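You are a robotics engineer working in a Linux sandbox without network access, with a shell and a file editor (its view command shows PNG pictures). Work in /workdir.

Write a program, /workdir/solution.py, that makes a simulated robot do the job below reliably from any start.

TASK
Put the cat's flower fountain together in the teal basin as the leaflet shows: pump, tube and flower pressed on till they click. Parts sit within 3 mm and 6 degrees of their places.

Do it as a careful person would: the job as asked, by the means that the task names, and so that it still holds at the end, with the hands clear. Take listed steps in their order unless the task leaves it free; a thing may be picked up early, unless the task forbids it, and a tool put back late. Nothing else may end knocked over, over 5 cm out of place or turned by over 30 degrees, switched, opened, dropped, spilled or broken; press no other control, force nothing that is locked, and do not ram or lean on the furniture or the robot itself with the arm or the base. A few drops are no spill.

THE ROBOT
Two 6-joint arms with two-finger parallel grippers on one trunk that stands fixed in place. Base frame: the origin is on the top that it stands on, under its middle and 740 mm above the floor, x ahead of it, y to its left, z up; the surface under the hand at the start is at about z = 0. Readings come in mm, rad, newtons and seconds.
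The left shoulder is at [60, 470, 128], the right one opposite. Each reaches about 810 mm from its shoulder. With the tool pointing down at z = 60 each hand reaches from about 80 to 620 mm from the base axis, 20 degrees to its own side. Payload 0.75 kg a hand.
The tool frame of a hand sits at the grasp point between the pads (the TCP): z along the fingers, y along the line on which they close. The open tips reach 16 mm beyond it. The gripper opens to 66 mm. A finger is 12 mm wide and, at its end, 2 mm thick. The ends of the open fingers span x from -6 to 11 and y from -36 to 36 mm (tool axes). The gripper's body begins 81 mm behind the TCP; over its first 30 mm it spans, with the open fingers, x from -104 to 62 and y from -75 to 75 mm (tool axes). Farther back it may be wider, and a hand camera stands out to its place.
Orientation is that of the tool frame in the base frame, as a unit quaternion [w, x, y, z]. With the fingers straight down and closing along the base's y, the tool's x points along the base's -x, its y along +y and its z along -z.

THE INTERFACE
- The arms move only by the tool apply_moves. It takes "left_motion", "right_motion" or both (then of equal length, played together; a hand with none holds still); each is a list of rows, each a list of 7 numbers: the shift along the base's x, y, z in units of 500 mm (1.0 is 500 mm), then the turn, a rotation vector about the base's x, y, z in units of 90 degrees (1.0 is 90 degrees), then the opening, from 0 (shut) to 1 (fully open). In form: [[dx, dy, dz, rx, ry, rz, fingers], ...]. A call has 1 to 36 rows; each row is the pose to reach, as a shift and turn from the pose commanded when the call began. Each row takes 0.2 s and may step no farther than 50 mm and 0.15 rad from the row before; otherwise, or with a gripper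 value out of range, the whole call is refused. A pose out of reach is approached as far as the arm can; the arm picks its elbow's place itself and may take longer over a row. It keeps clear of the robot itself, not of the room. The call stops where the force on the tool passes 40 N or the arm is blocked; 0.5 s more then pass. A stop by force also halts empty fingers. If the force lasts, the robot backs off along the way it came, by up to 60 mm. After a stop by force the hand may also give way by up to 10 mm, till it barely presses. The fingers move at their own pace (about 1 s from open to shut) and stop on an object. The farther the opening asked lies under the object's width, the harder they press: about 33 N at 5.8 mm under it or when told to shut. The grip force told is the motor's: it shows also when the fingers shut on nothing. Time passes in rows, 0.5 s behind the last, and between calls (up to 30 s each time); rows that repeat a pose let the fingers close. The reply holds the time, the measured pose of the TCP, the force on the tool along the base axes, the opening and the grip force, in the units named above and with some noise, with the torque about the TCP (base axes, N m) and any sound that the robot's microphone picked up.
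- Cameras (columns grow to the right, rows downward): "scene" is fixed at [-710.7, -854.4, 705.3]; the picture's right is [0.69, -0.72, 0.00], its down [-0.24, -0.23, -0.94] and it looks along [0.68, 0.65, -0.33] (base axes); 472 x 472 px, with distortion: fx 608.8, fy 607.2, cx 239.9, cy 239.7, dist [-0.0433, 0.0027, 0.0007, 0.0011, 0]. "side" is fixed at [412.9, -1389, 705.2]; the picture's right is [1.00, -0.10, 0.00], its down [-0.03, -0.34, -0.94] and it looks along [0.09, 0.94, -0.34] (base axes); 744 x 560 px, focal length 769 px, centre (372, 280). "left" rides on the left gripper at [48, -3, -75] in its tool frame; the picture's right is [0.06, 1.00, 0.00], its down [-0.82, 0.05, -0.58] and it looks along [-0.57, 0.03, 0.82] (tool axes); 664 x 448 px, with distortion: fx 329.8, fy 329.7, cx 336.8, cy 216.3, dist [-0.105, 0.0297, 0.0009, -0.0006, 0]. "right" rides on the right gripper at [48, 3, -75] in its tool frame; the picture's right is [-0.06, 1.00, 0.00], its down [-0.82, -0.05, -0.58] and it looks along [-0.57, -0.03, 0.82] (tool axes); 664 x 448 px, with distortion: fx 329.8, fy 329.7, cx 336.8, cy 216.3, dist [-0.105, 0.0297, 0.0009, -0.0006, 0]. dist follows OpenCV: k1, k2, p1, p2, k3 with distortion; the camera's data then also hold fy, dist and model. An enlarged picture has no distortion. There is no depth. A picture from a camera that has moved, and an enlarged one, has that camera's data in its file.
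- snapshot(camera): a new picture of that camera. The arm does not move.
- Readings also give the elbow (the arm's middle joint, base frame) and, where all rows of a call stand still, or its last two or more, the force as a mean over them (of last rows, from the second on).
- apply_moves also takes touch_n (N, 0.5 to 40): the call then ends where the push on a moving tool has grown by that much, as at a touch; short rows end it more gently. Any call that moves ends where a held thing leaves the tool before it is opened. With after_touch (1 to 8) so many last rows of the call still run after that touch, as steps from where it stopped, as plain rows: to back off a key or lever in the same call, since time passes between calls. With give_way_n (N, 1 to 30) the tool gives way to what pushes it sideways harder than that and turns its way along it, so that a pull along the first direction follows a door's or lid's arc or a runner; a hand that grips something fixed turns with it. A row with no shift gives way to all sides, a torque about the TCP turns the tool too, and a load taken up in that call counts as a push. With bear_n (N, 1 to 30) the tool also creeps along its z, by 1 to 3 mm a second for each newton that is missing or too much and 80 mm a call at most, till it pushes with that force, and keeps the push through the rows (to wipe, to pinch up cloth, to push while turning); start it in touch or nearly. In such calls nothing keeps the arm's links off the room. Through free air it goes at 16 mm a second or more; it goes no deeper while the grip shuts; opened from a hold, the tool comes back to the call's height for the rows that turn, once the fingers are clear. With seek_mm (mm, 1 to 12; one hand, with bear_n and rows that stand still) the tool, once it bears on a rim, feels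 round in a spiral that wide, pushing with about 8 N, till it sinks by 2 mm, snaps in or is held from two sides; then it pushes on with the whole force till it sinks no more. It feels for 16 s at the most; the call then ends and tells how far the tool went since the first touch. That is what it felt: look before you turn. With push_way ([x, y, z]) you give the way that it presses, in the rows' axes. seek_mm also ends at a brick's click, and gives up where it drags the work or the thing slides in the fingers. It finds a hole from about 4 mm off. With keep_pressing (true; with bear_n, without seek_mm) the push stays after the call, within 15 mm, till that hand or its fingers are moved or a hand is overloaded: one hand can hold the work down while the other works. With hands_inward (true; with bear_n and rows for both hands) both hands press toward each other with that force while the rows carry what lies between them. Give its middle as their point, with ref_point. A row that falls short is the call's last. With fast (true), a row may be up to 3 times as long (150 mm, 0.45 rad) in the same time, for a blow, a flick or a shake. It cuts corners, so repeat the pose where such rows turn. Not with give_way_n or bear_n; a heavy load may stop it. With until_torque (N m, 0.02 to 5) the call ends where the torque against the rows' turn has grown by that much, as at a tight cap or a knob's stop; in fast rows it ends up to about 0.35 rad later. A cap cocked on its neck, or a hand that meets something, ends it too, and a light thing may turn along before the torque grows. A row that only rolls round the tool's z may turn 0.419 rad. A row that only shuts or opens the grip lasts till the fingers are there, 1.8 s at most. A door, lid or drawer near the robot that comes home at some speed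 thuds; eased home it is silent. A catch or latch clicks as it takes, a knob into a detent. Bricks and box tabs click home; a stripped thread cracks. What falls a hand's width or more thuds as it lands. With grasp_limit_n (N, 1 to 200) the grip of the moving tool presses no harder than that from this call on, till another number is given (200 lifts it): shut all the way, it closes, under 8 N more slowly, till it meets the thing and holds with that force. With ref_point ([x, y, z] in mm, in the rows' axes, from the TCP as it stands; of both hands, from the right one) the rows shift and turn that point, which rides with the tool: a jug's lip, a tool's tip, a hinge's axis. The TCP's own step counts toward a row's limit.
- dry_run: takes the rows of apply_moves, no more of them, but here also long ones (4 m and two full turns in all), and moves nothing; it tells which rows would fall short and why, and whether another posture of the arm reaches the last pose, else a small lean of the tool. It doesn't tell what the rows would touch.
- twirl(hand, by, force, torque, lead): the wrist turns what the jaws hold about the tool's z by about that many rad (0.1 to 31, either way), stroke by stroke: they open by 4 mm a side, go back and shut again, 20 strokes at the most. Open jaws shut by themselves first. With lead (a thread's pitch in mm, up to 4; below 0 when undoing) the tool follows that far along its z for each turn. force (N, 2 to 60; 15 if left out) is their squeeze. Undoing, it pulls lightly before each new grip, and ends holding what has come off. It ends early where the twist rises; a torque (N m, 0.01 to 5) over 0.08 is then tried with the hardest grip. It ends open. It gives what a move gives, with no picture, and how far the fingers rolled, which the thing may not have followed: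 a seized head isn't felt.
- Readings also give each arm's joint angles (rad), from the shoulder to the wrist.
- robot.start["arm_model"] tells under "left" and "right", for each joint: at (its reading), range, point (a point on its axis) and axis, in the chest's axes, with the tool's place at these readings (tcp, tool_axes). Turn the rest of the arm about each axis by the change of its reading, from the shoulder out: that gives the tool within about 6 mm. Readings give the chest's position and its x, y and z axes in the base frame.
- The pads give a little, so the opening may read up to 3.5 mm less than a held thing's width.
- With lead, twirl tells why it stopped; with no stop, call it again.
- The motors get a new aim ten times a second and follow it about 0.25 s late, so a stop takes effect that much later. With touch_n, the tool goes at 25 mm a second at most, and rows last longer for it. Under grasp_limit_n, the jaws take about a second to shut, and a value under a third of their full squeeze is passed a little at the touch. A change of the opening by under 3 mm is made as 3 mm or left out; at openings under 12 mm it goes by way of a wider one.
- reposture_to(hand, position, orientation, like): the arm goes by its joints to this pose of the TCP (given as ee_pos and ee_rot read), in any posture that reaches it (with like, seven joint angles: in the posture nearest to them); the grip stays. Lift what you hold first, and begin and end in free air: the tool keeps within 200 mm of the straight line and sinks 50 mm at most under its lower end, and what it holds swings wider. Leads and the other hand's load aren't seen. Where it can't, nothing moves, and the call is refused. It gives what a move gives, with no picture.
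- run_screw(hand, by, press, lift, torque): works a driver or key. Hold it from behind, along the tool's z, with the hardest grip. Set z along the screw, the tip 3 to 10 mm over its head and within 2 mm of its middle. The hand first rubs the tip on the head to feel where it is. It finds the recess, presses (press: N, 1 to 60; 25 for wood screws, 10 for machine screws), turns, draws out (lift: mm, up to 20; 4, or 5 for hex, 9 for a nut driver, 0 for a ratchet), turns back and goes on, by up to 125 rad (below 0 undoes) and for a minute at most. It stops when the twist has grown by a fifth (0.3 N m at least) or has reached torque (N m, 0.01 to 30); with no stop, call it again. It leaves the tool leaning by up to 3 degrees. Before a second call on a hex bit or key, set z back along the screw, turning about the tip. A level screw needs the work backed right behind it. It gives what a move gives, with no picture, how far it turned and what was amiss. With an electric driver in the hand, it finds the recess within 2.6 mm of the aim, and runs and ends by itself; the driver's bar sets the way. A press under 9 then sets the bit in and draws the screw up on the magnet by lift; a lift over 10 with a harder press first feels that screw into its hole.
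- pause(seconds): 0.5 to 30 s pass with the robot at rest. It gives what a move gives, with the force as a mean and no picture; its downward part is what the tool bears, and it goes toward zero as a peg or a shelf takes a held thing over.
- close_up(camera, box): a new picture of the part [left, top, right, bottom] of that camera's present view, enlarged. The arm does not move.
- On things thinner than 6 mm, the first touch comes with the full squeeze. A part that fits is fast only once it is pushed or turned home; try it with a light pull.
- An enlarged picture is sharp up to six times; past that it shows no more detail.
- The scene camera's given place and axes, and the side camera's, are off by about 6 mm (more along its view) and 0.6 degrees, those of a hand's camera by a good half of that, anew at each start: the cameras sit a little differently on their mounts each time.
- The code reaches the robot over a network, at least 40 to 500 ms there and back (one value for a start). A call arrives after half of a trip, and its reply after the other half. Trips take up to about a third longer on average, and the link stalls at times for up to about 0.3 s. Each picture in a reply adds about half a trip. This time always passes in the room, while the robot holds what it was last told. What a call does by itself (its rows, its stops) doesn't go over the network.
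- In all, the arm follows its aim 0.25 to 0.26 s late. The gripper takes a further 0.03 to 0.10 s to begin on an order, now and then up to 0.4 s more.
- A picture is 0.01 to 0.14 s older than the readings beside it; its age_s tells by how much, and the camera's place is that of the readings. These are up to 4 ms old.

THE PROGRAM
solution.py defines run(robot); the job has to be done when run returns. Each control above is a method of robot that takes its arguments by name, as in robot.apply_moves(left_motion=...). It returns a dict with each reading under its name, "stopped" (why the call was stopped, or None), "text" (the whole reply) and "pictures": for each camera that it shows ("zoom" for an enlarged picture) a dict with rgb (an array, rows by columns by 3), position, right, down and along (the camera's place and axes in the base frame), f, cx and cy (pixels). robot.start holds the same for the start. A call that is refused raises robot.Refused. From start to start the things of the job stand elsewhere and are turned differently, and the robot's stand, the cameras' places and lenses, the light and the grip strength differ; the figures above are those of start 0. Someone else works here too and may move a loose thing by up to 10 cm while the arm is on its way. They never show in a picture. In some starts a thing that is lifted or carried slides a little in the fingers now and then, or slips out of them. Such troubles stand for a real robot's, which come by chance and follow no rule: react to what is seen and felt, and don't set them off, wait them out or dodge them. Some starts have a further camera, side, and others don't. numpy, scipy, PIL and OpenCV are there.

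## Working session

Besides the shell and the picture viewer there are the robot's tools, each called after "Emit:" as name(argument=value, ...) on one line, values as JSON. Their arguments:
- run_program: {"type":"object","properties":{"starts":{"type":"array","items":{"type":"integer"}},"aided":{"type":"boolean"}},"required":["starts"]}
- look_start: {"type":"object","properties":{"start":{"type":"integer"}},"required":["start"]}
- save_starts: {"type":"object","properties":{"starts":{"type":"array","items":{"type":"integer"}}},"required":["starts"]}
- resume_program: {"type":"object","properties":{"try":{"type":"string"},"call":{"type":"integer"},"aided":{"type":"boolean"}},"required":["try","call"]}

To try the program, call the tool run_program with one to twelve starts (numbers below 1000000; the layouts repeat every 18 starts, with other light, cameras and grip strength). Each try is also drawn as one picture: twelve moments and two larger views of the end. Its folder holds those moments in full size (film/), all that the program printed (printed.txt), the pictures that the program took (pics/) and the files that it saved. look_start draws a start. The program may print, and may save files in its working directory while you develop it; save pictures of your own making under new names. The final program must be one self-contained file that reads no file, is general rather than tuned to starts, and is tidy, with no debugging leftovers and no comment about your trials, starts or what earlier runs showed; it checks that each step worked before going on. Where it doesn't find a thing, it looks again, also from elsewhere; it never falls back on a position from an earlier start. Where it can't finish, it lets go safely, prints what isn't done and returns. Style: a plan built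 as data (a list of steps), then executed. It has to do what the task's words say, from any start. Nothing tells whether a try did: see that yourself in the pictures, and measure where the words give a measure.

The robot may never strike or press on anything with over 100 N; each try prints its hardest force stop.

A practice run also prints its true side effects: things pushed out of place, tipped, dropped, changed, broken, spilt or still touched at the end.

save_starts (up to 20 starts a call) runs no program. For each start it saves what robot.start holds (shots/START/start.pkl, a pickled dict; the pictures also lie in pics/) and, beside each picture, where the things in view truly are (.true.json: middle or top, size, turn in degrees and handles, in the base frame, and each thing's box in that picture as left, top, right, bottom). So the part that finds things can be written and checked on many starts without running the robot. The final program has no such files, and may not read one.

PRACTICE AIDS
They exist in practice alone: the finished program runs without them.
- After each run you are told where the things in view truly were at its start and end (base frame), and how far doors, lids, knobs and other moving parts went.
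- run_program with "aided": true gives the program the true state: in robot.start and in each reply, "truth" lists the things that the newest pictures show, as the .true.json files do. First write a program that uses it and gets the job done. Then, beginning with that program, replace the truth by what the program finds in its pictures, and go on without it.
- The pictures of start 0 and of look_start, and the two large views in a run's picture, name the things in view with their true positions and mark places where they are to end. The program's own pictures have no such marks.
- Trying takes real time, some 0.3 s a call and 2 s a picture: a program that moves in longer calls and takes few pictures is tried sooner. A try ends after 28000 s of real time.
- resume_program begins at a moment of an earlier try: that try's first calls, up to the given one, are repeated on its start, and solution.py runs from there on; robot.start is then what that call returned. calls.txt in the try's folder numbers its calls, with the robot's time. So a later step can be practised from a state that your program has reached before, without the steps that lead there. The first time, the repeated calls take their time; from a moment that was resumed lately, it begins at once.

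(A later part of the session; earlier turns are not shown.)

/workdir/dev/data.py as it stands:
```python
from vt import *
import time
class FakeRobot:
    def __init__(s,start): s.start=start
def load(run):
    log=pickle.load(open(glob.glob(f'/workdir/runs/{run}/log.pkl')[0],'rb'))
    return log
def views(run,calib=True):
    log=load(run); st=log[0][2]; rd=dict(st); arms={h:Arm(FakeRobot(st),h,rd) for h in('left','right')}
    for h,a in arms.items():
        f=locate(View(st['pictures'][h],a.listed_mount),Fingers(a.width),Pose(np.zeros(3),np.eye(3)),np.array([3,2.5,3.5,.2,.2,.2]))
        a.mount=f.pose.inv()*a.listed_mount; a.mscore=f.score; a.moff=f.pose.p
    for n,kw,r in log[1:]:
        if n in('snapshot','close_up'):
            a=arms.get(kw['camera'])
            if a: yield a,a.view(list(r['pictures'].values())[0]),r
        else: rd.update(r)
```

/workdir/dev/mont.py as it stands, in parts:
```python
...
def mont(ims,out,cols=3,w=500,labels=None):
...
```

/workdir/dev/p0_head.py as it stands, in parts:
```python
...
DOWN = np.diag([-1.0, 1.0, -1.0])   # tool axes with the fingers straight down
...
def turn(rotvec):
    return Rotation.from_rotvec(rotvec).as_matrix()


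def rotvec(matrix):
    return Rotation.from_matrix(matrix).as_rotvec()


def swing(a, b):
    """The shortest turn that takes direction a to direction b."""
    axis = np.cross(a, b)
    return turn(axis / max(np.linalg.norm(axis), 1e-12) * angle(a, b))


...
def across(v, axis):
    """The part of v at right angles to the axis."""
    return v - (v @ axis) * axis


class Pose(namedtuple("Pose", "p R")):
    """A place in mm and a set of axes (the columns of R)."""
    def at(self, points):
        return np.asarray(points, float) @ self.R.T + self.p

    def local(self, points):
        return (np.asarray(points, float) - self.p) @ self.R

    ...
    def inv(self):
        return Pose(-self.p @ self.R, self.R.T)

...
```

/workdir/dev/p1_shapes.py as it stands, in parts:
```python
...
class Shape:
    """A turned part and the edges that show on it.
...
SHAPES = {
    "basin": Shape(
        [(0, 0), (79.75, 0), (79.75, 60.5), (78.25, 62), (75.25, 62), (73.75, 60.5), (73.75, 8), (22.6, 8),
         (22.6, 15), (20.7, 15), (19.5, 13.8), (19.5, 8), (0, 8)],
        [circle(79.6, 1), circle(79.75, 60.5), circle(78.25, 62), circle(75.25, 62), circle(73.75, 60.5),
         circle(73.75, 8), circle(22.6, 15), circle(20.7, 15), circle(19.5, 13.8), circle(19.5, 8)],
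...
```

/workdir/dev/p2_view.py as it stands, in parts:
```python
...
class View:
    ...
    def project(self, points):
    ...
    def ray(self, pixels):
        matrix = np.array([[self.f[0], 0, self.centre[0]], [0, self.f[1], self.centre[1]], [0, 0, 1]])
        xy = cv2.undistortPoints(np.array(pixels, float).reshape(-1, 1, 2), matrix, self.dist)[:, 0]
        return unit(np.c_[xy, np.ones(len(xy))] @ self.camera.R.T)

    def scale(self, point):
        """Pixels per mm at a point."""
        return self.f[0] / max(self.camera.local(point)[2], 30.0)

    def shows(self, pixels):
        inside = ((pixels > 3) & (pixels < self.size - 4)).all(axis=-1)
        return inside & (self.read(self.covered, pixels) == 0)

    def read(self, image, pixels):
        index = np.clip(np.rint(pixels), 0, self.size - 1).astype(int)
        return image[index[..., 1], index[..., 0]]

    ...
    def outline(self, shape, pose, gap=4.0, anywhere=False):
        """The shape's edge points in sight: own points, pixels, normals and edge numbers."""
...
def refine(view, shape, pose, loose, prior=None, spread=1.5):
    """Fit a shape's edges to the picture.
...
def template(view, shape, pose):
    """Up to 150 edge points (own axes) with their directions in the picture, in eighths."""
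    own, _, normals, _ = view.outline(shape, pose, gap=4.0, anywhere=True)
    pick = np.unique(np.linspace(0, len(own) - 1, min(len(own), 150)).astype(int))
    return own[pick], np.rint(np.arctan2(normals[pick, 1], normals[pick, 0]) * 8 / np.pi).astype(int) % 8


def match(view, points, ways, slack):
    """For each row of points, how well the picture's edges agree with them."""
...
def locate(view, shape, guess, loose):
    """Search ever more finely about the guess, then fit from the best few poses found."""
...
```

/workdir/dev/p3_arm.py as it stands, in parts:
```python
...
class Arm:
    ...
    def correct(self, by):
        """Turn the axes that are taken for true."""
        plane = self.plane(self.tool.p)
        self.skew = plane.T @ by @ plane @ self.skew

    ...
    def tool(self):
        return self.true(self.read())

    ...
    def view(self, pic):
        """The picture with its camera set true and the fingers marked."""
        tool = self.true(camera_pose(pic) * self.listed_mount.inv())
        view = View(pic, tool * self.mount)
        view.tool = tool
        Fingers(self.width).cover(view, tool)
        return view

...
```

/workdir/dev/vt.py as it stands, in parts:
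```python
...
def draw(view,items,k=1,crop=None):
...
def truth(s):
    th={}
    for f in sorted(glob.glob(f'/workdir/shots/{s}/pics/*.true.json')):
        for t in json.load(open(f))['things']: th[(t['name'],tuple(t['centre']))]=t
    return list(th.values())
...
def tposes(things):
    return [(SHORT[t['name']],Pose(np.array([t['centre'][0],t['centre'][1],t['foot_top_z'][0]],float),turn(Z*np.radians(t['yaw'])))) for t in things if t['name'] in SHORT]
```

View /workdir/start0/pics/000_side.png

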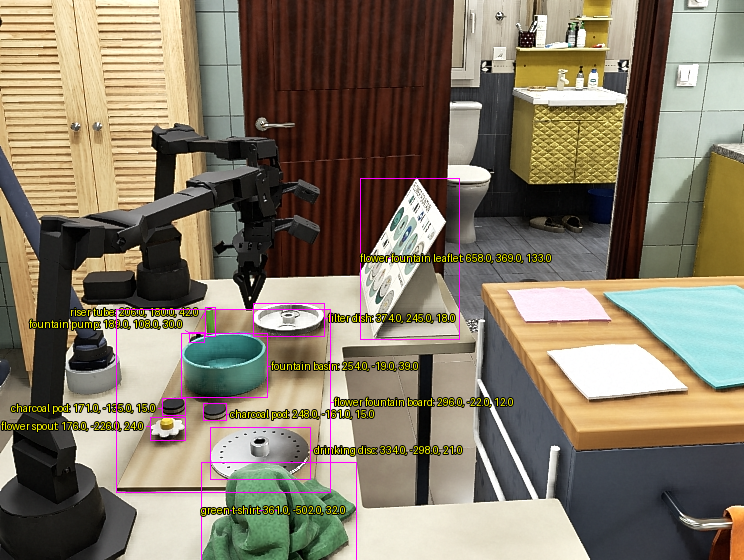

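```bash
cd /workdir/dev; cat > /tmp/a.py <<'E'
import sys; sys.path.insert(0,'/workdir/dev')
from data import *
ims=[v.rgb for a,v,r in views('006_start3')]
mont(ims,'/tmp/m.png',3,520)
for a,v,r in views('006_start3'): print(a.side,v.tool.p, np.degrees(rotvec(v.tool.R@DOWN)))
E
python3 /tmp/a.py; cat exp5.py exp4.py | head -60
```

```text
left [325.76 128.81 256.78] [ -0.78   1.44 -51.69]
left [238.75 239.84 264.87] [ -1.08   0.91 -51.77]
left [198.32 142.27 176.42] [-18.26 -25.83 -65.38]
right [ 325.81 -134.2   259.17] [ 0.62  0.98 51.17]
right [ 241.26 -240.35  261.07] [ 0.72  0.89 51.31]
right [ 191.63 -204.04  172.77] [ 16.91 -26.01  62.38]
left [265.83 -13.58 170.08] [ -8.47 -13.22 -66.57]
left [321.03   9.5  150.15] [ -8.5  -13.17 -66.62]
left [275.44 -33.23 119.23] [ -8.42 -13.19 -66.57]
right [265.42 -50.97 170.38] [  8.47 -13.33  63.68]
right [211.82 -23.59 150.11] [  8.43 -13.39  63.65]
right [274.84 -32.38 119.18] [  8.46 -13.34  63.67]


def run(robot):
    robot = Logged(robot)
    readings = dict(robot.start)
    arms = [Arm(robot, s, readings) for s in ("left", "right")]
    basin = np.array([t["centre"] for t in robot.start["truth"] if t["name"] == "fountain basin"][0]) * [1, 1, 0]
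    arms[1].move(Pose(np.array([280, -300, 230.]), DOWN))
    arm = arms[0]
    P = arm.plane(basin); yaw = heading(P[:, 0])
    for off, lean in (((-30, 0, 150), 0), ((-100, 0, 140), 10), ((-190, 0, 130), 30)):
        arm.move(Pose(basin + P @ off, facing(yaw, lean))); robot.pause(seconds=1); v = arm.look()
        for pt in ((0, 0, 16), (77, 0, 70), (-77, 0, 70), (0, 77, 70), (0, -77, 70), (0, 74, 12), (-57, -57, 8)):
            u, w = v.project(basin + P @ pt)
            a, b = 83, 56
            u, w = np.clip(u, a, 664 - a), np.clip(w, b, 448 - b)
            robot.close_up(camera="left", box=[int(u - a), int(w - b), int(u - a) + 2 * a, int(w - b) + 2 * b])
    robot.save()


def run(robot):
    robot = Logged(robot)
    readings = dict(robot.start)
    arms = [Arm(robot, s, readings) for s in ("left", "right")]
    basin = np.array([t["centre"] for t in robot.start["truth"] if t["name"] == "fountain basin"][0]) * [1, 1, 0]
    def polar(arm, az, r, z, lean=0):
        az = -np.sign(arm.shoulder[1]) * np.radians(az)
        return Pose(arm.shoulder * [1, 1, 0] + [r * np.cos(az), r * np.sin(az), z], facing(az, lean))
    for arm in arms:
        for az, r in ((52, 430), (52, 290)):
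            arm.move(polar(arm, az, r, 260)); arm.look()
        P = arm.plane(basin); yaw = heading(P[:, 0])
        arm.move(Pose(basin + P @ (-190, 0, 170), facing(yaw, 30))); arm.look()
    for arm in arms:
        P = arm.plane(basin); yaw = heading(P[:, 0])
        for off in ((-20, 0, 170), (-20, 60, 150), (0, 0, 120)):
            g = Pose(basin + P @ off, facing(yaw, 15))
            n = len(robot.log)
            ok = arm.settle(g); print(arm.side, off, ok, len(robot.log) - n, (arm.tool.p - g.p).round(1), np.degrees(rotvec(arm.tool.R @ g.R.T)).round(1), arm.stretch(g).round()); arm.look()
        arm.move(Pose(basin + P @ (-190, 0, 170), facing(yaw, 30)))
    robot.save()
```

View /tmp/m.png

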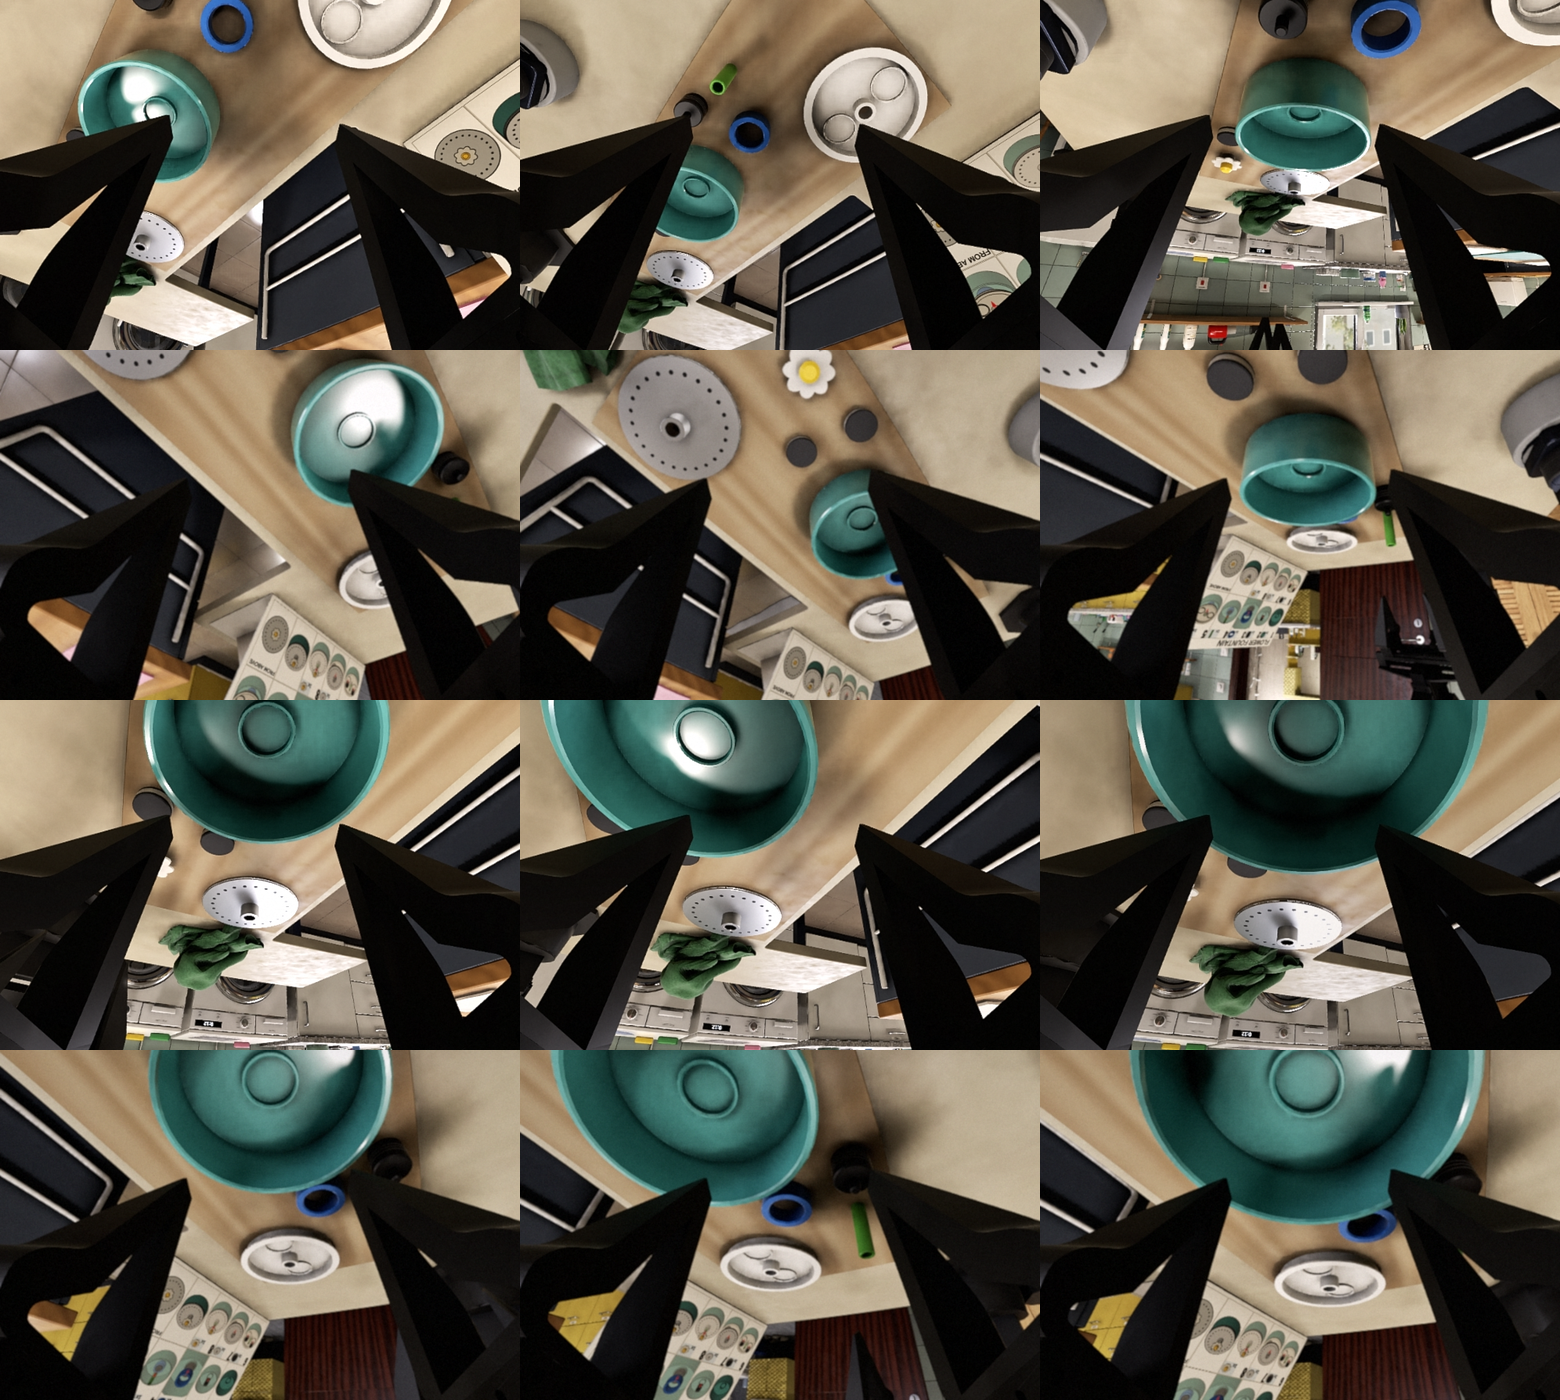

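```bash
cd /workdir/dev; time python3 t3.py
```

```text
basin
 min [  0.55 747.98 -14.27 -11.41 -18.87   0.25  -0.11  -0.22   0.33  -0.1   -0.61   0.14  -0.2   -1.01  -0.25  -0.39  -1.02]
 med [   0.65 1641.93    0.76    3.31   -6.87    0.3    -0.06   -0.05    0.48   -0.05   -0.45    0.3    -0.15   -0.65   -0.14   -0.27   -0.76]
 max [   0.76 2151.48   21.17   21.28    8.45    0.4    -0.      0.08    0.58    0.     -0.02    0.36   -0.08    0.13   -0.09   -0.21   -0.25]
collar
 min [  0.57 623.1   -9.68  -8.61  -8.06   0.46   0.3   -0.72   0.04   0.02  -1.52  -0.19  -0.27  -0.87]
 med [  0.72 656.76   2.75   8.79  -2.37   0.53   0.48  -0.51   0.11   0.16  -1.25  -0.15  -0.21  -0.62]
 max [  0.78 679.85  19.02  20.56   4.82   0.6    0.53  -0.31   0.15   0.19  -0.88  -0.12  -0.14  -0.38]
dish
 min [   0.67 1739.25  -12.92   -2.54   -6.41   -0.04   -0.07    0.15   -0.05   -0.07    0.15   -0.2    -0.29   -0.53]
 med [   0.83 1991.18    0.45    6.01    0.32   -0.01   -0.03    0.26   -0.02   -0.03    0.23   -0.15   -0.25   -0.36]
 max [   0.86 2267.44   21.62   18.13    7.55    0.01    0.01    0.42    0.      0.01    0.37   -0.1    -0.19   -0.21]
pump
 min [  0.56 404.46 -10.77 -18.36 -12.18  -0.05  -0.05  -0.81  -0.18  -0.28  -0.62]
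 med [  0.7  787.9    4.46   5.43  -4.72   0.    -0.03  -0.63  -0.14  -0.25  -0.43]
 max [  0.76 834.55  19.42  24.22  -2.74   0.04   0.04  -0.52  -0.12  -0.18  -0.12]
tube
 min [  0.41 184.02 -10.19 -16.11  -7.03  -0.09  -0.82  -0.8   -0.13  -0.8   -0.89  -0.21  -0.43  -0.48]
 med [  0.65 254.76   1.72   5.71  -3.52   0.16  -0.68  -0.63   0.12  -0.64  -0.8   -0.14  -0.27  -0.43]
 max [  0.77 269.77  21.13  22.43   3.57   0.23  -0.21  -0.34   0.2   -0.19  -0.42  -0.03  -0.17  -0.15]
med
 min [-0.12 -0.21  5.01]
 med [-0.07 -0.14  5.28]
 max [-0.04 -0.08  5.48]
pod
 min [  0.75 392.19 -12.1  -13.54 -12.53  -0.07  -0.09  -0.91  -0.18  -0.3   -0.28]
 med [  0.81 472.95  -0.78  -1.62  -2.63  -0.03   0.    -0.75  -0.12  -0.25  -0.12]
 max [  0.86 504.41   8.21  17.35   4.04   0.04   0.06  -0.53  -0.1   -0.15  -0.01]
disc
 min [   0.68 1121.35  -16.83  -14.63  -11.33   -0.05   -0.06   -0.12   -0.05   -0.07   -0.1    -0.17   -0.27   -0.1 ]
 med [   0.75 1277.17    0.73    2.84   -3.66   -0.02   -0.03    0.01   -0.01   -0.03    0.08   -0.12   -0.25   -0.05]
 max [   0.84 1359.1    21.5    18.63   -0.21    0.03    0.      0.13    0.02    0.      0.16   -0.09   -0.18   -0.03]
flower
 min [  0.8  429.83 -15.17 -11.5  -11.78  -0.12  -0.8    0.02  -0.04  -0.06   0.2   -0.17  -0.28  -0.27]
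 med [  0.83 529.61  -1.13  -1.81  -4.13  -0.05  -0.55   0.12  -0.01  -0.03   0.29  -0.14  -0.23  -0.23]
 max [  0.88 572.54  13.28  17.36  -0.9    0.    -0.33   0.26   0.01   0.     0.39  -0.08  -0.17  -0.15]
real	0m18.212s
user	0m17.720s
sys	0m0.617s
```

```bash
cd /workdir/dev; cat > p4_search.py <<'E'


# ---------------------------------------------------------------- finding things

class Stack:
    """Parts put together, as one shape in the basin's axes."""

    def __init__(self, parts):
        self.parts = [(SHAPES[kind], pose) for kind, pose in parts]
        self.radius = SHAPES["basin"].radius
        self.height = max(pose.p[2] + shape.height for shape, pose in self.parts)

    def edges(self, eye, gap):
        found = []
        for i, (shape, pose) in enumerate(self.parts):
            own, tangents, number = shape.edges(pose.local(eye), gap)
            free = ~self.hides(pose.at(own), eye, 2.5, but=i)
            found.append((pose.at(own)[free], tangents[free] @ pose.R.T, number[free] + 100 * i))
        return [np.concatenate(column) for column in zip(*found)]

    def hides(self, points, eye, skin=0.5, but=None):
        hit = np.zeros(len(points), bool)
        for i, (shape, pose) in enumerate(self.parts):
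            if i != but:
                hit |= shape.hides(pose.local(points), pose.local(eye), skin)
        return hit


# Where a part shows its colour, as (radius, height), then that colour and its scatter. A colour is
# green over red, blue over green and brightness over the picture's, all as logarithms.
COLOURS = {
    "basin": ([(77, 62), (60, 50)], (0.42, -0.06, -0.3), (0.22, 0.15, 0.9)),
    "pump": ([(12, 30), (16, 20)], (0, -0.02, -0.9), (0.1, 0.12, 0.5)),
    "collar": ([(24.5, 22)], (0.5, 0.45, -0.5), (0.3, 0.25, 0.7)),
    "tube": ([(4, 52), (4, 34), (4, 16)], (0.18, -0.65, -0.6), (0.16, 0.32, 0.8)),
    "dish": ([(74.5, 18.3), (58, 8)], (0, -0.03, 0.25), (0.08, 0.09, 0.35)),
    "pod": ([(8, 14), (16, 14)], (-0.02, 0, -0.8), (0.1, 0.12, 0.45)),
    "disc": ([(40, 6), (74, 6)], (0, -0.03, 0.05), (0.08, 0.09, 0.45)),
    "flower": ([(3, 32), (7, 30)], (-0.05, -0.6, 0.1), (0.14, 0.25, 0.45)),
}


def colour_share(view, kind, feet):
    """For parts standing at these feet: how much of what is in sight has their colour."""
    rings, colour, scatter = COLOURS[kind]
    if kind not in view.maps:
        red, green, blue = cv2.GaussianBlur(view.tone, (0, 0), 1.0).transpose(2, 0, 1) / 100
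        light = (red + green + blue) / 3
        seen = np.dstack([green - red, blue - green, light - np.median(light[view.covered == 0])])
        view.maps[kind] = np.exp(-0.5 * (((seen - colour) / scatter) ** 4).sum(axis=2))
    a = np.arange(12) * np.pi / 6
    spots = np.vstack([np.c_[r * np.cos(a), r * np.sin(a), np.full(12, z)] for r, z in rings])
    pixels = view.project(feet[:, None] + spots)
    shown = view.shows(pixels)
    return (view.read(view.maps[kind], pixels) * shown).sum(1) / np.maximum(shown.sum(1), 0.5 * len(spots))


def find_turn(view, shape, fit, loose):
    """Turn a part that is fitted by its round edges till its marks agree as well."""
    if not shape.repeat:
        return fit
    poses = [fit.pose * Pose(np.zeros(3), turn(Z * a))
             for a in np.linspace(-np.pi, np.pi, 120 // shape.repeat + 6) / shape.repeat]
    scores = []
    for pose in poses:
        own, ways = template(view, shape, pose)
        scores.append(match(view, pose.at(own), ways, 2))
    return refine(view, shape, poses[np.argmax(scores)], np.r_[loose[:5], 3])


def spot(view, kind, floor, allowed, tilt=1.5):
    """The likeliest places of an upright part anywhere in the picture, as (trust, fit)."""
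    shape = SHAPES[kind]
    step = 2 + shape.radius / 10
    x, y = np.meshgrid(np.arange(40, 560, step), np.arange(-520, 520, step))
    feet = np.c_[x.ravel(), y.ravel(), np.full(x.size, floor)]
    feet = feet[allowed(feet) & (np.linalg.norm(feet - view.camera.p, axis=1) < 520)]
    feet = feet[(np.abs(view.project(feet) - view.size / 2) < 0.55 * view.size).all(axis=1)]
    if not len(feet):
        return []
    share = colour_share(view, kind, feet)
    loose = np.array([2 * step, 2 * step, 6, tilt, tilt, 0.1])
    found = []
    while len(found) < 4 and share.max() > 0.35:
        near = np.linalg.norm(feet - feet[np.argmax(share)], axis=1) < shape.radius + 8
        foot = np.average(feet[near], axis=0, weights=share[near] ** 8)
        share[near] = 0
        fit = find_turn(view, shape, locate(view, shape.plain, Pose(foot, np.eye(3)), loose), loose)
        found.append((trust(view, kind, fit), fit))
    return found


def trust(view, kind, fit):
    """How sure it is, from 0 to 1, that the fit has met that part."""
    shape = SHAPES[kind]
    in_sight = len(view.outline(shape, fit.pose)[0]) / max(len(view.outline(shape, fit.pose, anywhere=True)[0]), 1)
    colour = colour_share(view, kind, fit.pose.p[None])[0]
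    return fit.score * min(1, 0.3 + colour) * min(1, in_sight / 0.6)
E
cat > t4.py <<'E'
from data import *
R={}
for s in map(int,sys.argv[1:]):
    T=tposes(truth(s)); t0=time.time()
    for k,(a,v,r) in enumerate(views(f'006_start{s}')):
        if k in (0,1,3,4):
            pic=r['pictures'][a.side]
            if k in(0,3):
                c=spot(v,'basin',5,lambda f:np.ones(len(f),bool),4); c.sort(key=lambda x:-x[0]); tr,f=c[0]
                print(s,k,'basin',[round(x[0],2) for x in c],end=' ')
            else: f=locate(v,SHAPES['basin'],B,np.array([8,8,6,2,2,.1]))
            f=refine(v,SHAPES['basin'],f.pose,np.array([20,20,20,6,6,.1]))
            t=v.tool; print(np.degrees(rotvec(swing(f.pose.axis,Z)))[:2],end=' '); a.correct(swing(f.pose.axis,Z)); v=a.view(pic); B=v.tool*t.inv()*f.pose; B=Pose(B.p,np.eye(3))
            print(B.p-T[0][1].p if T[0][0]=='basin' else '?')
            if k in(1,4):
                for n in SHAPES:
                    if n=='basin': continue
                    for tr,f in spot(v,n,B.p[2],lambda f:np.linalg.norm(f-B.p,axis=1)>80):
                        d=min((np.linalg.norm((f.pose.p-B.p-g.p+T[0][1].p)[:2]),m) for m,g in T)
                        R.setdefault((n,d[1] if d[0]<18 else '-', 'own' if (f.pose.p[1]-B.p[1])*a.shoulder[1]>0 else 'far'),[]).append((round(tr,2),round(d[0])))
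    print(time.time()-t0)
for k in sorted(R): print(k,sorted(R[k]) if k[0]==k[1] else sorted(x[0] for x in R[k])[-6:])
E
python3 t4.py 1 2 3 4 5 6 7 9 12 16
```

```text
1 0 basin [np.float64(0.56), np.float64(0.46), np.float64(0.1), np.float64(0.1)] [-1.72  2.87] [ 3.51 -5.79 -1.93]
[ 0.04 -0.18] [ 7.32 -5.3  -4.7 ]
1 3 basin [np.float64(0.33), np.float64(0.04), np.float64(0.04)] [-0.79 -0.27] [ 1.41  1.33 -2.85]
[0.48 0.19] [ 2.47  5.9  -4.53]
9.276302099227905
2 0 basin [np.float64(0.71), np.float64(0.17), np.float64(0.11), np.float64(0.07)] [-0.18  1.61] [  6.93 -10.68  -1.01]
[ 0.12 -0.08] [14.45 -2.66 -1.16]
2 3 basin [np.float64(0.68), np.float64(0.18), np.float64(0.07), np.float64(0.04)] [1.05 2.63] [-6.19 -1.78 -3.5 ]
[ 0.17 -0.42] [-9.12  4.53 -4.92]
8.95891261100769
3 0 basin [np.float64(0.73), np.float64(0.17)] [-1.37 -0.61] [ 3.04  3.44 -0.85]
[-0.15 -0.09] [ 3.95  2.23 -0.49]
3 3 basin [np.float64(0.56), np.float64(0.16), np.float64(0.09)] [-1.37 -2.93] [ 3.45 -2.91 -1.6 ]
[ 0.12 -0.01] [ 6.79 -2.39 -4.57]
8.346575498580933
4 0 basin [np.float64(0.74), np.float64(0.18), np.float64(0.14)] [-1.86 -0.27] [ 6.72  2.19 -1.36]
[0.06 0.09] [ 9.17  4.58 -2.38]
4 3 basin [np.float64(0.52), np.float64(0.14)] [-0.35 -1.25] [ 3.42 -4.22 -0.79]
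[0.58 0.14] [ 4.05  0.62 -2.01]
8.14353895187378
5 0 basin [np.float64(0.56), np.float64(0.2), np.float64(0.07)] [ 0.45 -1.36] [-0.88  3.41 -0.53]
[-0.05  0.5 ] [-4.18 -0.81 -3.82]
5 3 basin [np.float64(0.55), np.float64(0.29)] [0.69 1.51] [-5.77 -1.25 -3.88]
[ 0.09 -0.23] [-9.43  4.88 -5.83]
8.076324224472046
6 0 basin [np.float64(0.55), np.float64(0.15)] [-3.82  3.03] [ 3.41  3.87 -2.48]
[-0.02 -0.23] [ 3.59  2.3  -5.59]
6 3 basin [np.float64(0.51), np.float64(0.51), np.float64(0.15), np.float64(0.04)] [-2.41  1.55] [-3.88  5.18 -0.97]
[0.24 0.05] [-3.69 11.43 -3.93]
8.620428800582886
7 0 basin [np.float64(0.76), np.float64(0.21), np.float64(0.18)] [-1.14 -2.57] [ 4.62  4.74 -0.27]
[ 0.24 -0.02] [ 7.71  6.6  -2.53]
7 3 basin [np.float64(0.38), np.float64(0.38), np.float64(0.07)] [0.79 2.5 ] [-7.89 -6.24 -4.87]
[0.89 0.35] [-17.9    5.98  -5.47]
8.683255672454834
9 0 basin [np.float64(0.66), np.float64(0.65), np.float64(0.2), np.float64(0.02)] [-0.93 -2.32] [0.38 7.98 0.45]
[ 0.14 -0.06] [-3.35  4.19 -3.31]
9 3 basin [np.float64(0.49), np.float64(0.48), np.float64(0.07)] [0.62 0.19] [-6.84 -2.97 -2.14]
[ 0.32 -0.16] [-10.62   3.8   -3.12]
9.115066051483154
12 0 basin [np.float64(0.77)] [ 1.94 -1.16] [11.23 -5.63  1.87]
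[ 0.3  -0.14] [20.51  0.75 -0.03]
12 3 basin [np.float64(0.61), np.float64(0.61), np.float64(0.09)] [-1.87 -0.19] [1.05 2.96 0.22]
[0.07 0.14] [ 2.42  2.44 -0.7 ]
8.193379878997803
16 0 basin [np.float64(0.66), np.float64(0.66)] [-1.83  1.65] [-1.44  3.48 -1.18]
[ 0.56 -0.19] [-4.3   3.08 -2.73]
16 3 basin [np.float64(0.42), np.float64(0.19), np.float64(0.06), np.float64(0.05)] [ 1.39 -1.51] [ 5.27 -5.24 -1.89]
[ 0.36 -0.31] [ 9.84 -2.16 -3.18]
8.253663063049316
('collar', 'collar', 'far') [(np.float64(0.2), 3), (np.float64(0.37), 2)]
('collar', 'collar', 'own') [(np.float64(0.58), 2), (np.float64(0.66), 3), (np.float64(0.71), 11), (np.float64(0.72), 4), (np.float64(0.73), 5), (np.float64(0.73), 14), (np.float64(0.74), 6), (np.float64(0.76), 5), (np.float64(0.77), 1), (np.float64(0.79), 3)]
('disc', '-', 'far') [np.float64(0.09), np.float64(0.09), np.float64(0.13), np.float64(0.14), np.float64(0.16), np.float64(0.16)]
('disc', '-', 'own') [np.float64(0.22), np.float64(0.24), np.float64(0.37), np.float64(0.54), np.float64(0.67), np.float64(0.67)]
('disc', 'disc', 'own') [(np.float64(0.68), 4), (np.float64(0.7), 12), (np.float64(0.71), 7), (np.float64(0.73), 16), (np.float64(0.76), 4), (np.float64(0.77), 15), (np.float64(0.78), 6), (np.float64(0.82), 6), (np.float64(0.83), 15)]
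('disc', 'dish', 'own') [np.float64(0.38), np.float64(0.44), np.float64(0.52), np.float64(0.53), np.float64(0.53), np.float64(0.56)]
('dish', '-', 'far') [np.float64(0.06), np.float64(0.08), np.float64(0.08), np.float64(0.08), np.float64(0.1), np.float64(0.13)]
('dish', '-', 'own') [np.float64(0.2), np.float64(0.21), np.float64(0.27), np.float64(0.32), np.float64(0.84), np.float64(0.84)]
('dish', 'disc', 'own') [np.float64(0.36), np.float64(0.36), np.float64(0.37), np.float64(0.38), np.float64(0.38), np.float64(0.38)]
('dish', 'dish', 'own') [(np.float64(0.23), 13), (np.float64(0.33), 17), (np.float64(0.43), 9), (np.float64(0.67), 2), (np.float64(0.75), 6), (np.float64(0.8), 8), (np.float64(0.82), 6), (np.float64(0.83), 10), (np.float64(0.83), 12), (np.float64(0.84), 2), (np.float64(0.86), 7)]
('flower', '-', 'far') [np.float64(0.08)]
('flower', '-', 'own') [np.float64(0.1), np.float64(0.12), np.float64(0.12), np.float64(0.15), np.float64(0.2), np.float64(0.81)]
('flower', 'flower', 'own') [(np.float64(0.69), 9), (np.float64(0.8), 2), (np.float64(0.81), 11), (np.float64(0.82), 5), (np.float64(0.82), 6), (np.float64(0.84), 4), (np.float64(0.85), 6), (np.float64(0.87), 11), (np.float64(0.87), 11)]
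('pod', '-', 'far') [np.float64(0.29), np.float64(0.31), np.float64(0.31), np.float64(0.32), np.float64(0.32), np.float64(0.34)]
('pod', '-', 'own') [np.float64(0.37), np.float64(0.37), np.float64(0.37), np.float64(0.38), np.float64(0.39), np.float64(0.39)]
('pod', 'pod', 'own') [(np.float64(0.74), 2), (np.float64(0.76), 6), (np.float64(0.76), 13), (np.float64(0.77), 13), (np.float64(0.78), 4), (np.float64(0.78), 6), (np.float64(0.79), 3), (np.float64(0.8), 4), (np.float64(0.8), 6), (np.float64(0.8), 7), (np.float64(0.81), 7), (np.float64(0.82), 5), (np.float64(0.83), 3), (np.float64(0.84), 3), (np.float64(0.84), 4), (np.float64(0.84), 7), (np.float64(0.84), 10), (np.float64(0.86), 4), (np.float64(0.86), 8)]
('pod', 'pump', 'own') [np.float64(0.74), np.float64(0.74), np.float64(0.75), np.float64(0.76), np.float64(0.78), np.float64(0.79)]
('pump', '-', 'far') [np.float64(0.28), np.float64(0.28), np.float64(0.29), np.float64(0.3), np.float64(0.31), np.float64(0.33)]
('pump', '-', 'own') [np.float64(0.32), np.float64(0.32), np.float64(0.33), np.float64(0.33), np.float64(0.34), np.float64(0.36)]
('pump', 'pod', 'far') [np.float64(0.15)]
('pump', 'pod', 'own') [np.float64(0.66), np.float64(0.66), np.float64(0.67), np.float64(0.67), np.float64(0.68), np.float64(0.69)]
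('pump', 'pump', 'own') [(np.float64(0.51), 4), (np.float64(0.66), 7), (np.float64(0.68), 4), (np.float64(0.73), 7)]
('tube', '-', 'own') [np.float64(0.35), np.float64(0.37), np.float64(0.39), np.float64(0.41), np.float64(0.71), np.float64(0.71)]
('tube', 'tube', 'own') [(np.float64(0.05), 8), (np.float64(0.4), 15), (np.float64(0.47), 4), (np.float64(0.48), 4), (np.float64(0.51), 5), (np.float64(0.56), 5), (np.float64(0.57), 5), (np.float64(0.64), 4), (np.float64(0.64), 4), (np.float64(0.64), 6), (np.float64(0.64), 6), (np.float64(0.71), 7), (np.float64(0.71), 7), (np.float64(0.76), 1), (np.float64(0.77), 2)]
```

```bash
cd /workdir/dev; cat > t5.py <<'E'
from data import *
ims=[];lab=[]
for s in (1,2,3,4,5,6,7,9,12,16):
    T=tposes(truth(s))
    for k,(a,v,r) in enumerate(views(f'006_start{s}')):
        if k==1:
            g=[g for n,g in T if n=='pump'][0]
            f=locate(v,SHAPES['pump'],g,np.array([14,14,6,3,3,3])); u,w=v.project(f.pose.at([0,0,20])).astype(int)
            ims.append(v.rgb[max(w-50,0):w+50,u-60:u+60]); lab.append('%d %.2f %.2f %.2f'%(s,f.score,colour_share(v,'pump',f.pose.p[None])[0],trust(v,'pump',f)))
        if k==3 and s in(1,7,16,9,6):
            f=locate(v,SHAPES['basin'],T[0][1],np.array([14,14,6,3,3,3])); ims.append(draw(v,[(SHAPES['basin'],f.pose)],crop=20)); lab.append('%d %.2f %.2f %.2f'%(s,f.score,colour_share(v,'basin',f.pose.p[None])[0],trust(v,'basin',f)))
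mont(ims,'/tmp/m.png',5,300,lab)
E
python3 t5.py
```

```text
(no output)
```

View /tmp/m.png

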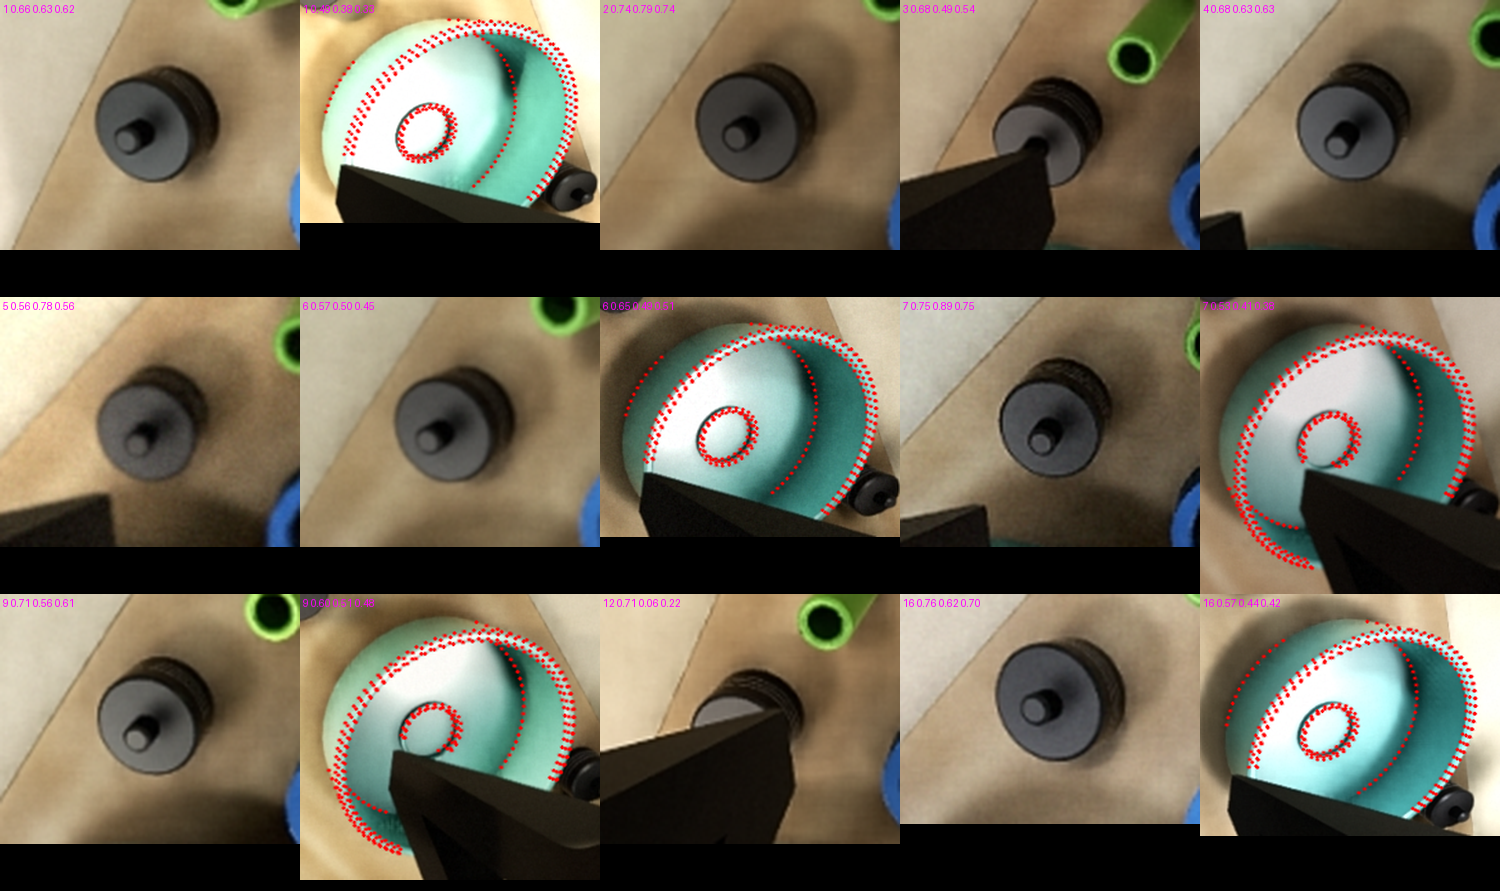

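```bash
cd /workdir/dev; cat > t6.py <<'E'
from data import *
P=SHAPES['pump']; plain=Shape(P.section,P.curves[:5],P.walls)
def go(v,n,g,tag):
    o=[]
    f0=locate(v,SHAPES[n],g,np.array([14,14,6,3,3,3]))
    if f0.seen<100: return
    for sh in (P,plain,SHAPES['pod']):
        best=0
        top=f0.pose.at([0,0,30 if n=='pump' else 14]); ray=top-v.camera.p
        h=14 if sh is SHAPES['pod'] else 30
        gp=top+ray*(f0.pose.p[2]+h-top[2])/ray[2]-Z*h
        f=locate(v,sh,Pose(gp,f0.pose.R),np.array([5,5,4,1.5,1.5,.1])); o+=[f.score,f.pose.p[2]-f0.pose.p[2]]
    print(tag,n,'%.1f px/mm'%v.scale(g.p),np.array(o))
for s in (1,2,3,4,5,6,7,9,12,16):
    T=tposes(truth(s))
    for k,(a,v,r) in enumerate(views(f'006_start{s}')):
        if k==1: go(v,'pump',[g for n,g in T if n=='pump'][0],s)
        if k==4: go(v,'pod',[g for n,g in T if n=='pod'][0],s)
T=tposes(truth(4))
for k,(a,v,r) in enumerate(views('008_start4')):
    for n,g in T:
        if n in('pump','pod') and np.linalg.norm(across(g.p-v.tool.p,Z))<100 and v.shows(v.project(g.p+Z*14)): go(v,n,g,k)
E
python3 t6.py | sort -k2,2 -s
```

```text
1 pod 1.0 px/mm [ 0.61  0.08  0.6   1.42  0.79 -0.52]
2 pod 1.0 px/mm [ 0.61 -3.83  0.59  2.43  0.84 -0.67]
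3 pod 1.0 px/mm [ 0.6  -2.4   0.62  1.38  0.8  -0.03]
4 pod 1.0 px/mm [ 0.6  -0.61  0.53  2.04  0.69  4.67]
5 pod 1.0 px/mm [ 0.66 -0.9   0.62  2.59  0.82 -1.02]
6 pod 1.0 px/mm [ 0.67 -1.1   0.66  1.08  0.81 -0.11]
7 pod 1.0 px/mm [ 0.55 -1.56  0.56  1.6   0.77 -1.13]
9 pod 1.0 px/mm [ 0.57 -0.28  0.55  1.7   0.78 -0.79]
12 pod 1.0 px/mm [ 0.68 -0.14  0.68  1.74  0.86  0.  ]
16 pod 1.0 px/mm [ 0.58  3.12  0.5  -0.84  0.83  0.18]
54 pod 1.4 px/mm [ 0.53 -5.19  0.57 -3.82  0.77 -0.07]
54 pod 1.4 px/mm [ 0.5  -3.79  0.58 -3.09  0.78  0.69]
60 pod 1.8 px/mm [ 0.53 -5.87  0.57 -4.87  0.75 -0.06]
60 pod 1.7 px/mm [ 0.68 -6.73  0.59 -6.33  0.8  -0.66]
61 pod 5.2 px/mm [ 0.67 -6.38  0.58 -6.71  0.9   0.  ]
62 pod 1.7 px/mm [ 0.44 -5.35  0.48 -5.5   0.72  0.01]
62 pod 1.6 px/mm [ 0.5  -7.83  0.53 -5.53  0.79  0.06]
63 pod 5.4 px/mm [ 0.45 -7.7   0.47 -3.63  0.9  -0.  ]
64 pod 1.7 px/mm [ 0.42 -9.62  0.46 -5.26  0.76 -0.  ]
65 pod 5.4 px/mm [ 0.42 -8.78  0.45 -3.05  0.88 -0.  ]
1 pump 1.1 px/mm [ 0.67 -1.26  0.79  0.02  0.73 -2.92]
2 pump 1.1 px/mm [ 0.75 -0.19  0.8   1.7   0.76 -1.47]
3 pump 0.9 px/mm [ 0.68 -2.93  0.79  4.94  0.7   6.68]
4 pump 1.0 px/mm [ 0.7  -3.91  0.8   1.01  0.76 -0.63]
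5 pump 1.0 px/mm [ 0.5   0.09  0.74  0.27  0.74 -0.02]
6 pump 1.1 px/mm [ 0.58 -0.38  0.66 -1.86  0.68 -7.27]
7 pump 1.0 px/mm [ 0.75 -0.48  0.82  2.4   0.77 -0.93]
9 pump 1.0 px/mm [ 0.71 -0.49  0.8   3.05  0.77  0.99]
12 pump 1.0 px/mm [ 0.71 -0.91  0.87  5.2   0.79 -1.16]
16 pump 1.1 px/mm [ 0.77 -0.22  0.79 -1.36  0.78 -1.18]
18 pump 1.5 px/mm [ 0.7  -0.3   0.84  0.33  0.69 -2.38]
19 pump 3.9 px/mm [ 0.93 -0.02  0.93  0.08  0.66  4.17]
24 pump 1.8 px/mm [0.83 0.02 0.82 0.33 0.81 4.56]
25 pump 4.9 px/mm [ 0.84 -0.09  0.94  0.68  0.78  6.39]
26 pump 1.6 px/mm [ 0.85 -0.05  0.86  0.18  0.74  6.46]
27 pump 5.2 px/mm [ 0.9  -0.01  0.85 -0.02  0.64  5.41]
28 pump 1.7 px/mm [ 0.86 -0.06  0.79  0.04  0.63 -1.22]
29 pump 5.3 px/mm [ 0.89 -0.01  0.82 -0.06  0.59 -2.68]
30 pump 2.0 px/mm [ 0.71 -1.01  0.9   3.42  0.76  3.65]
32 pump 1.9 px/mm [ 0.85 -0.06  0.86  0.13  0.71  6.31]
34 pump 2.1 px/mm [ 0.92 -0.02  0.92  0.05  0.63  9.49]
```

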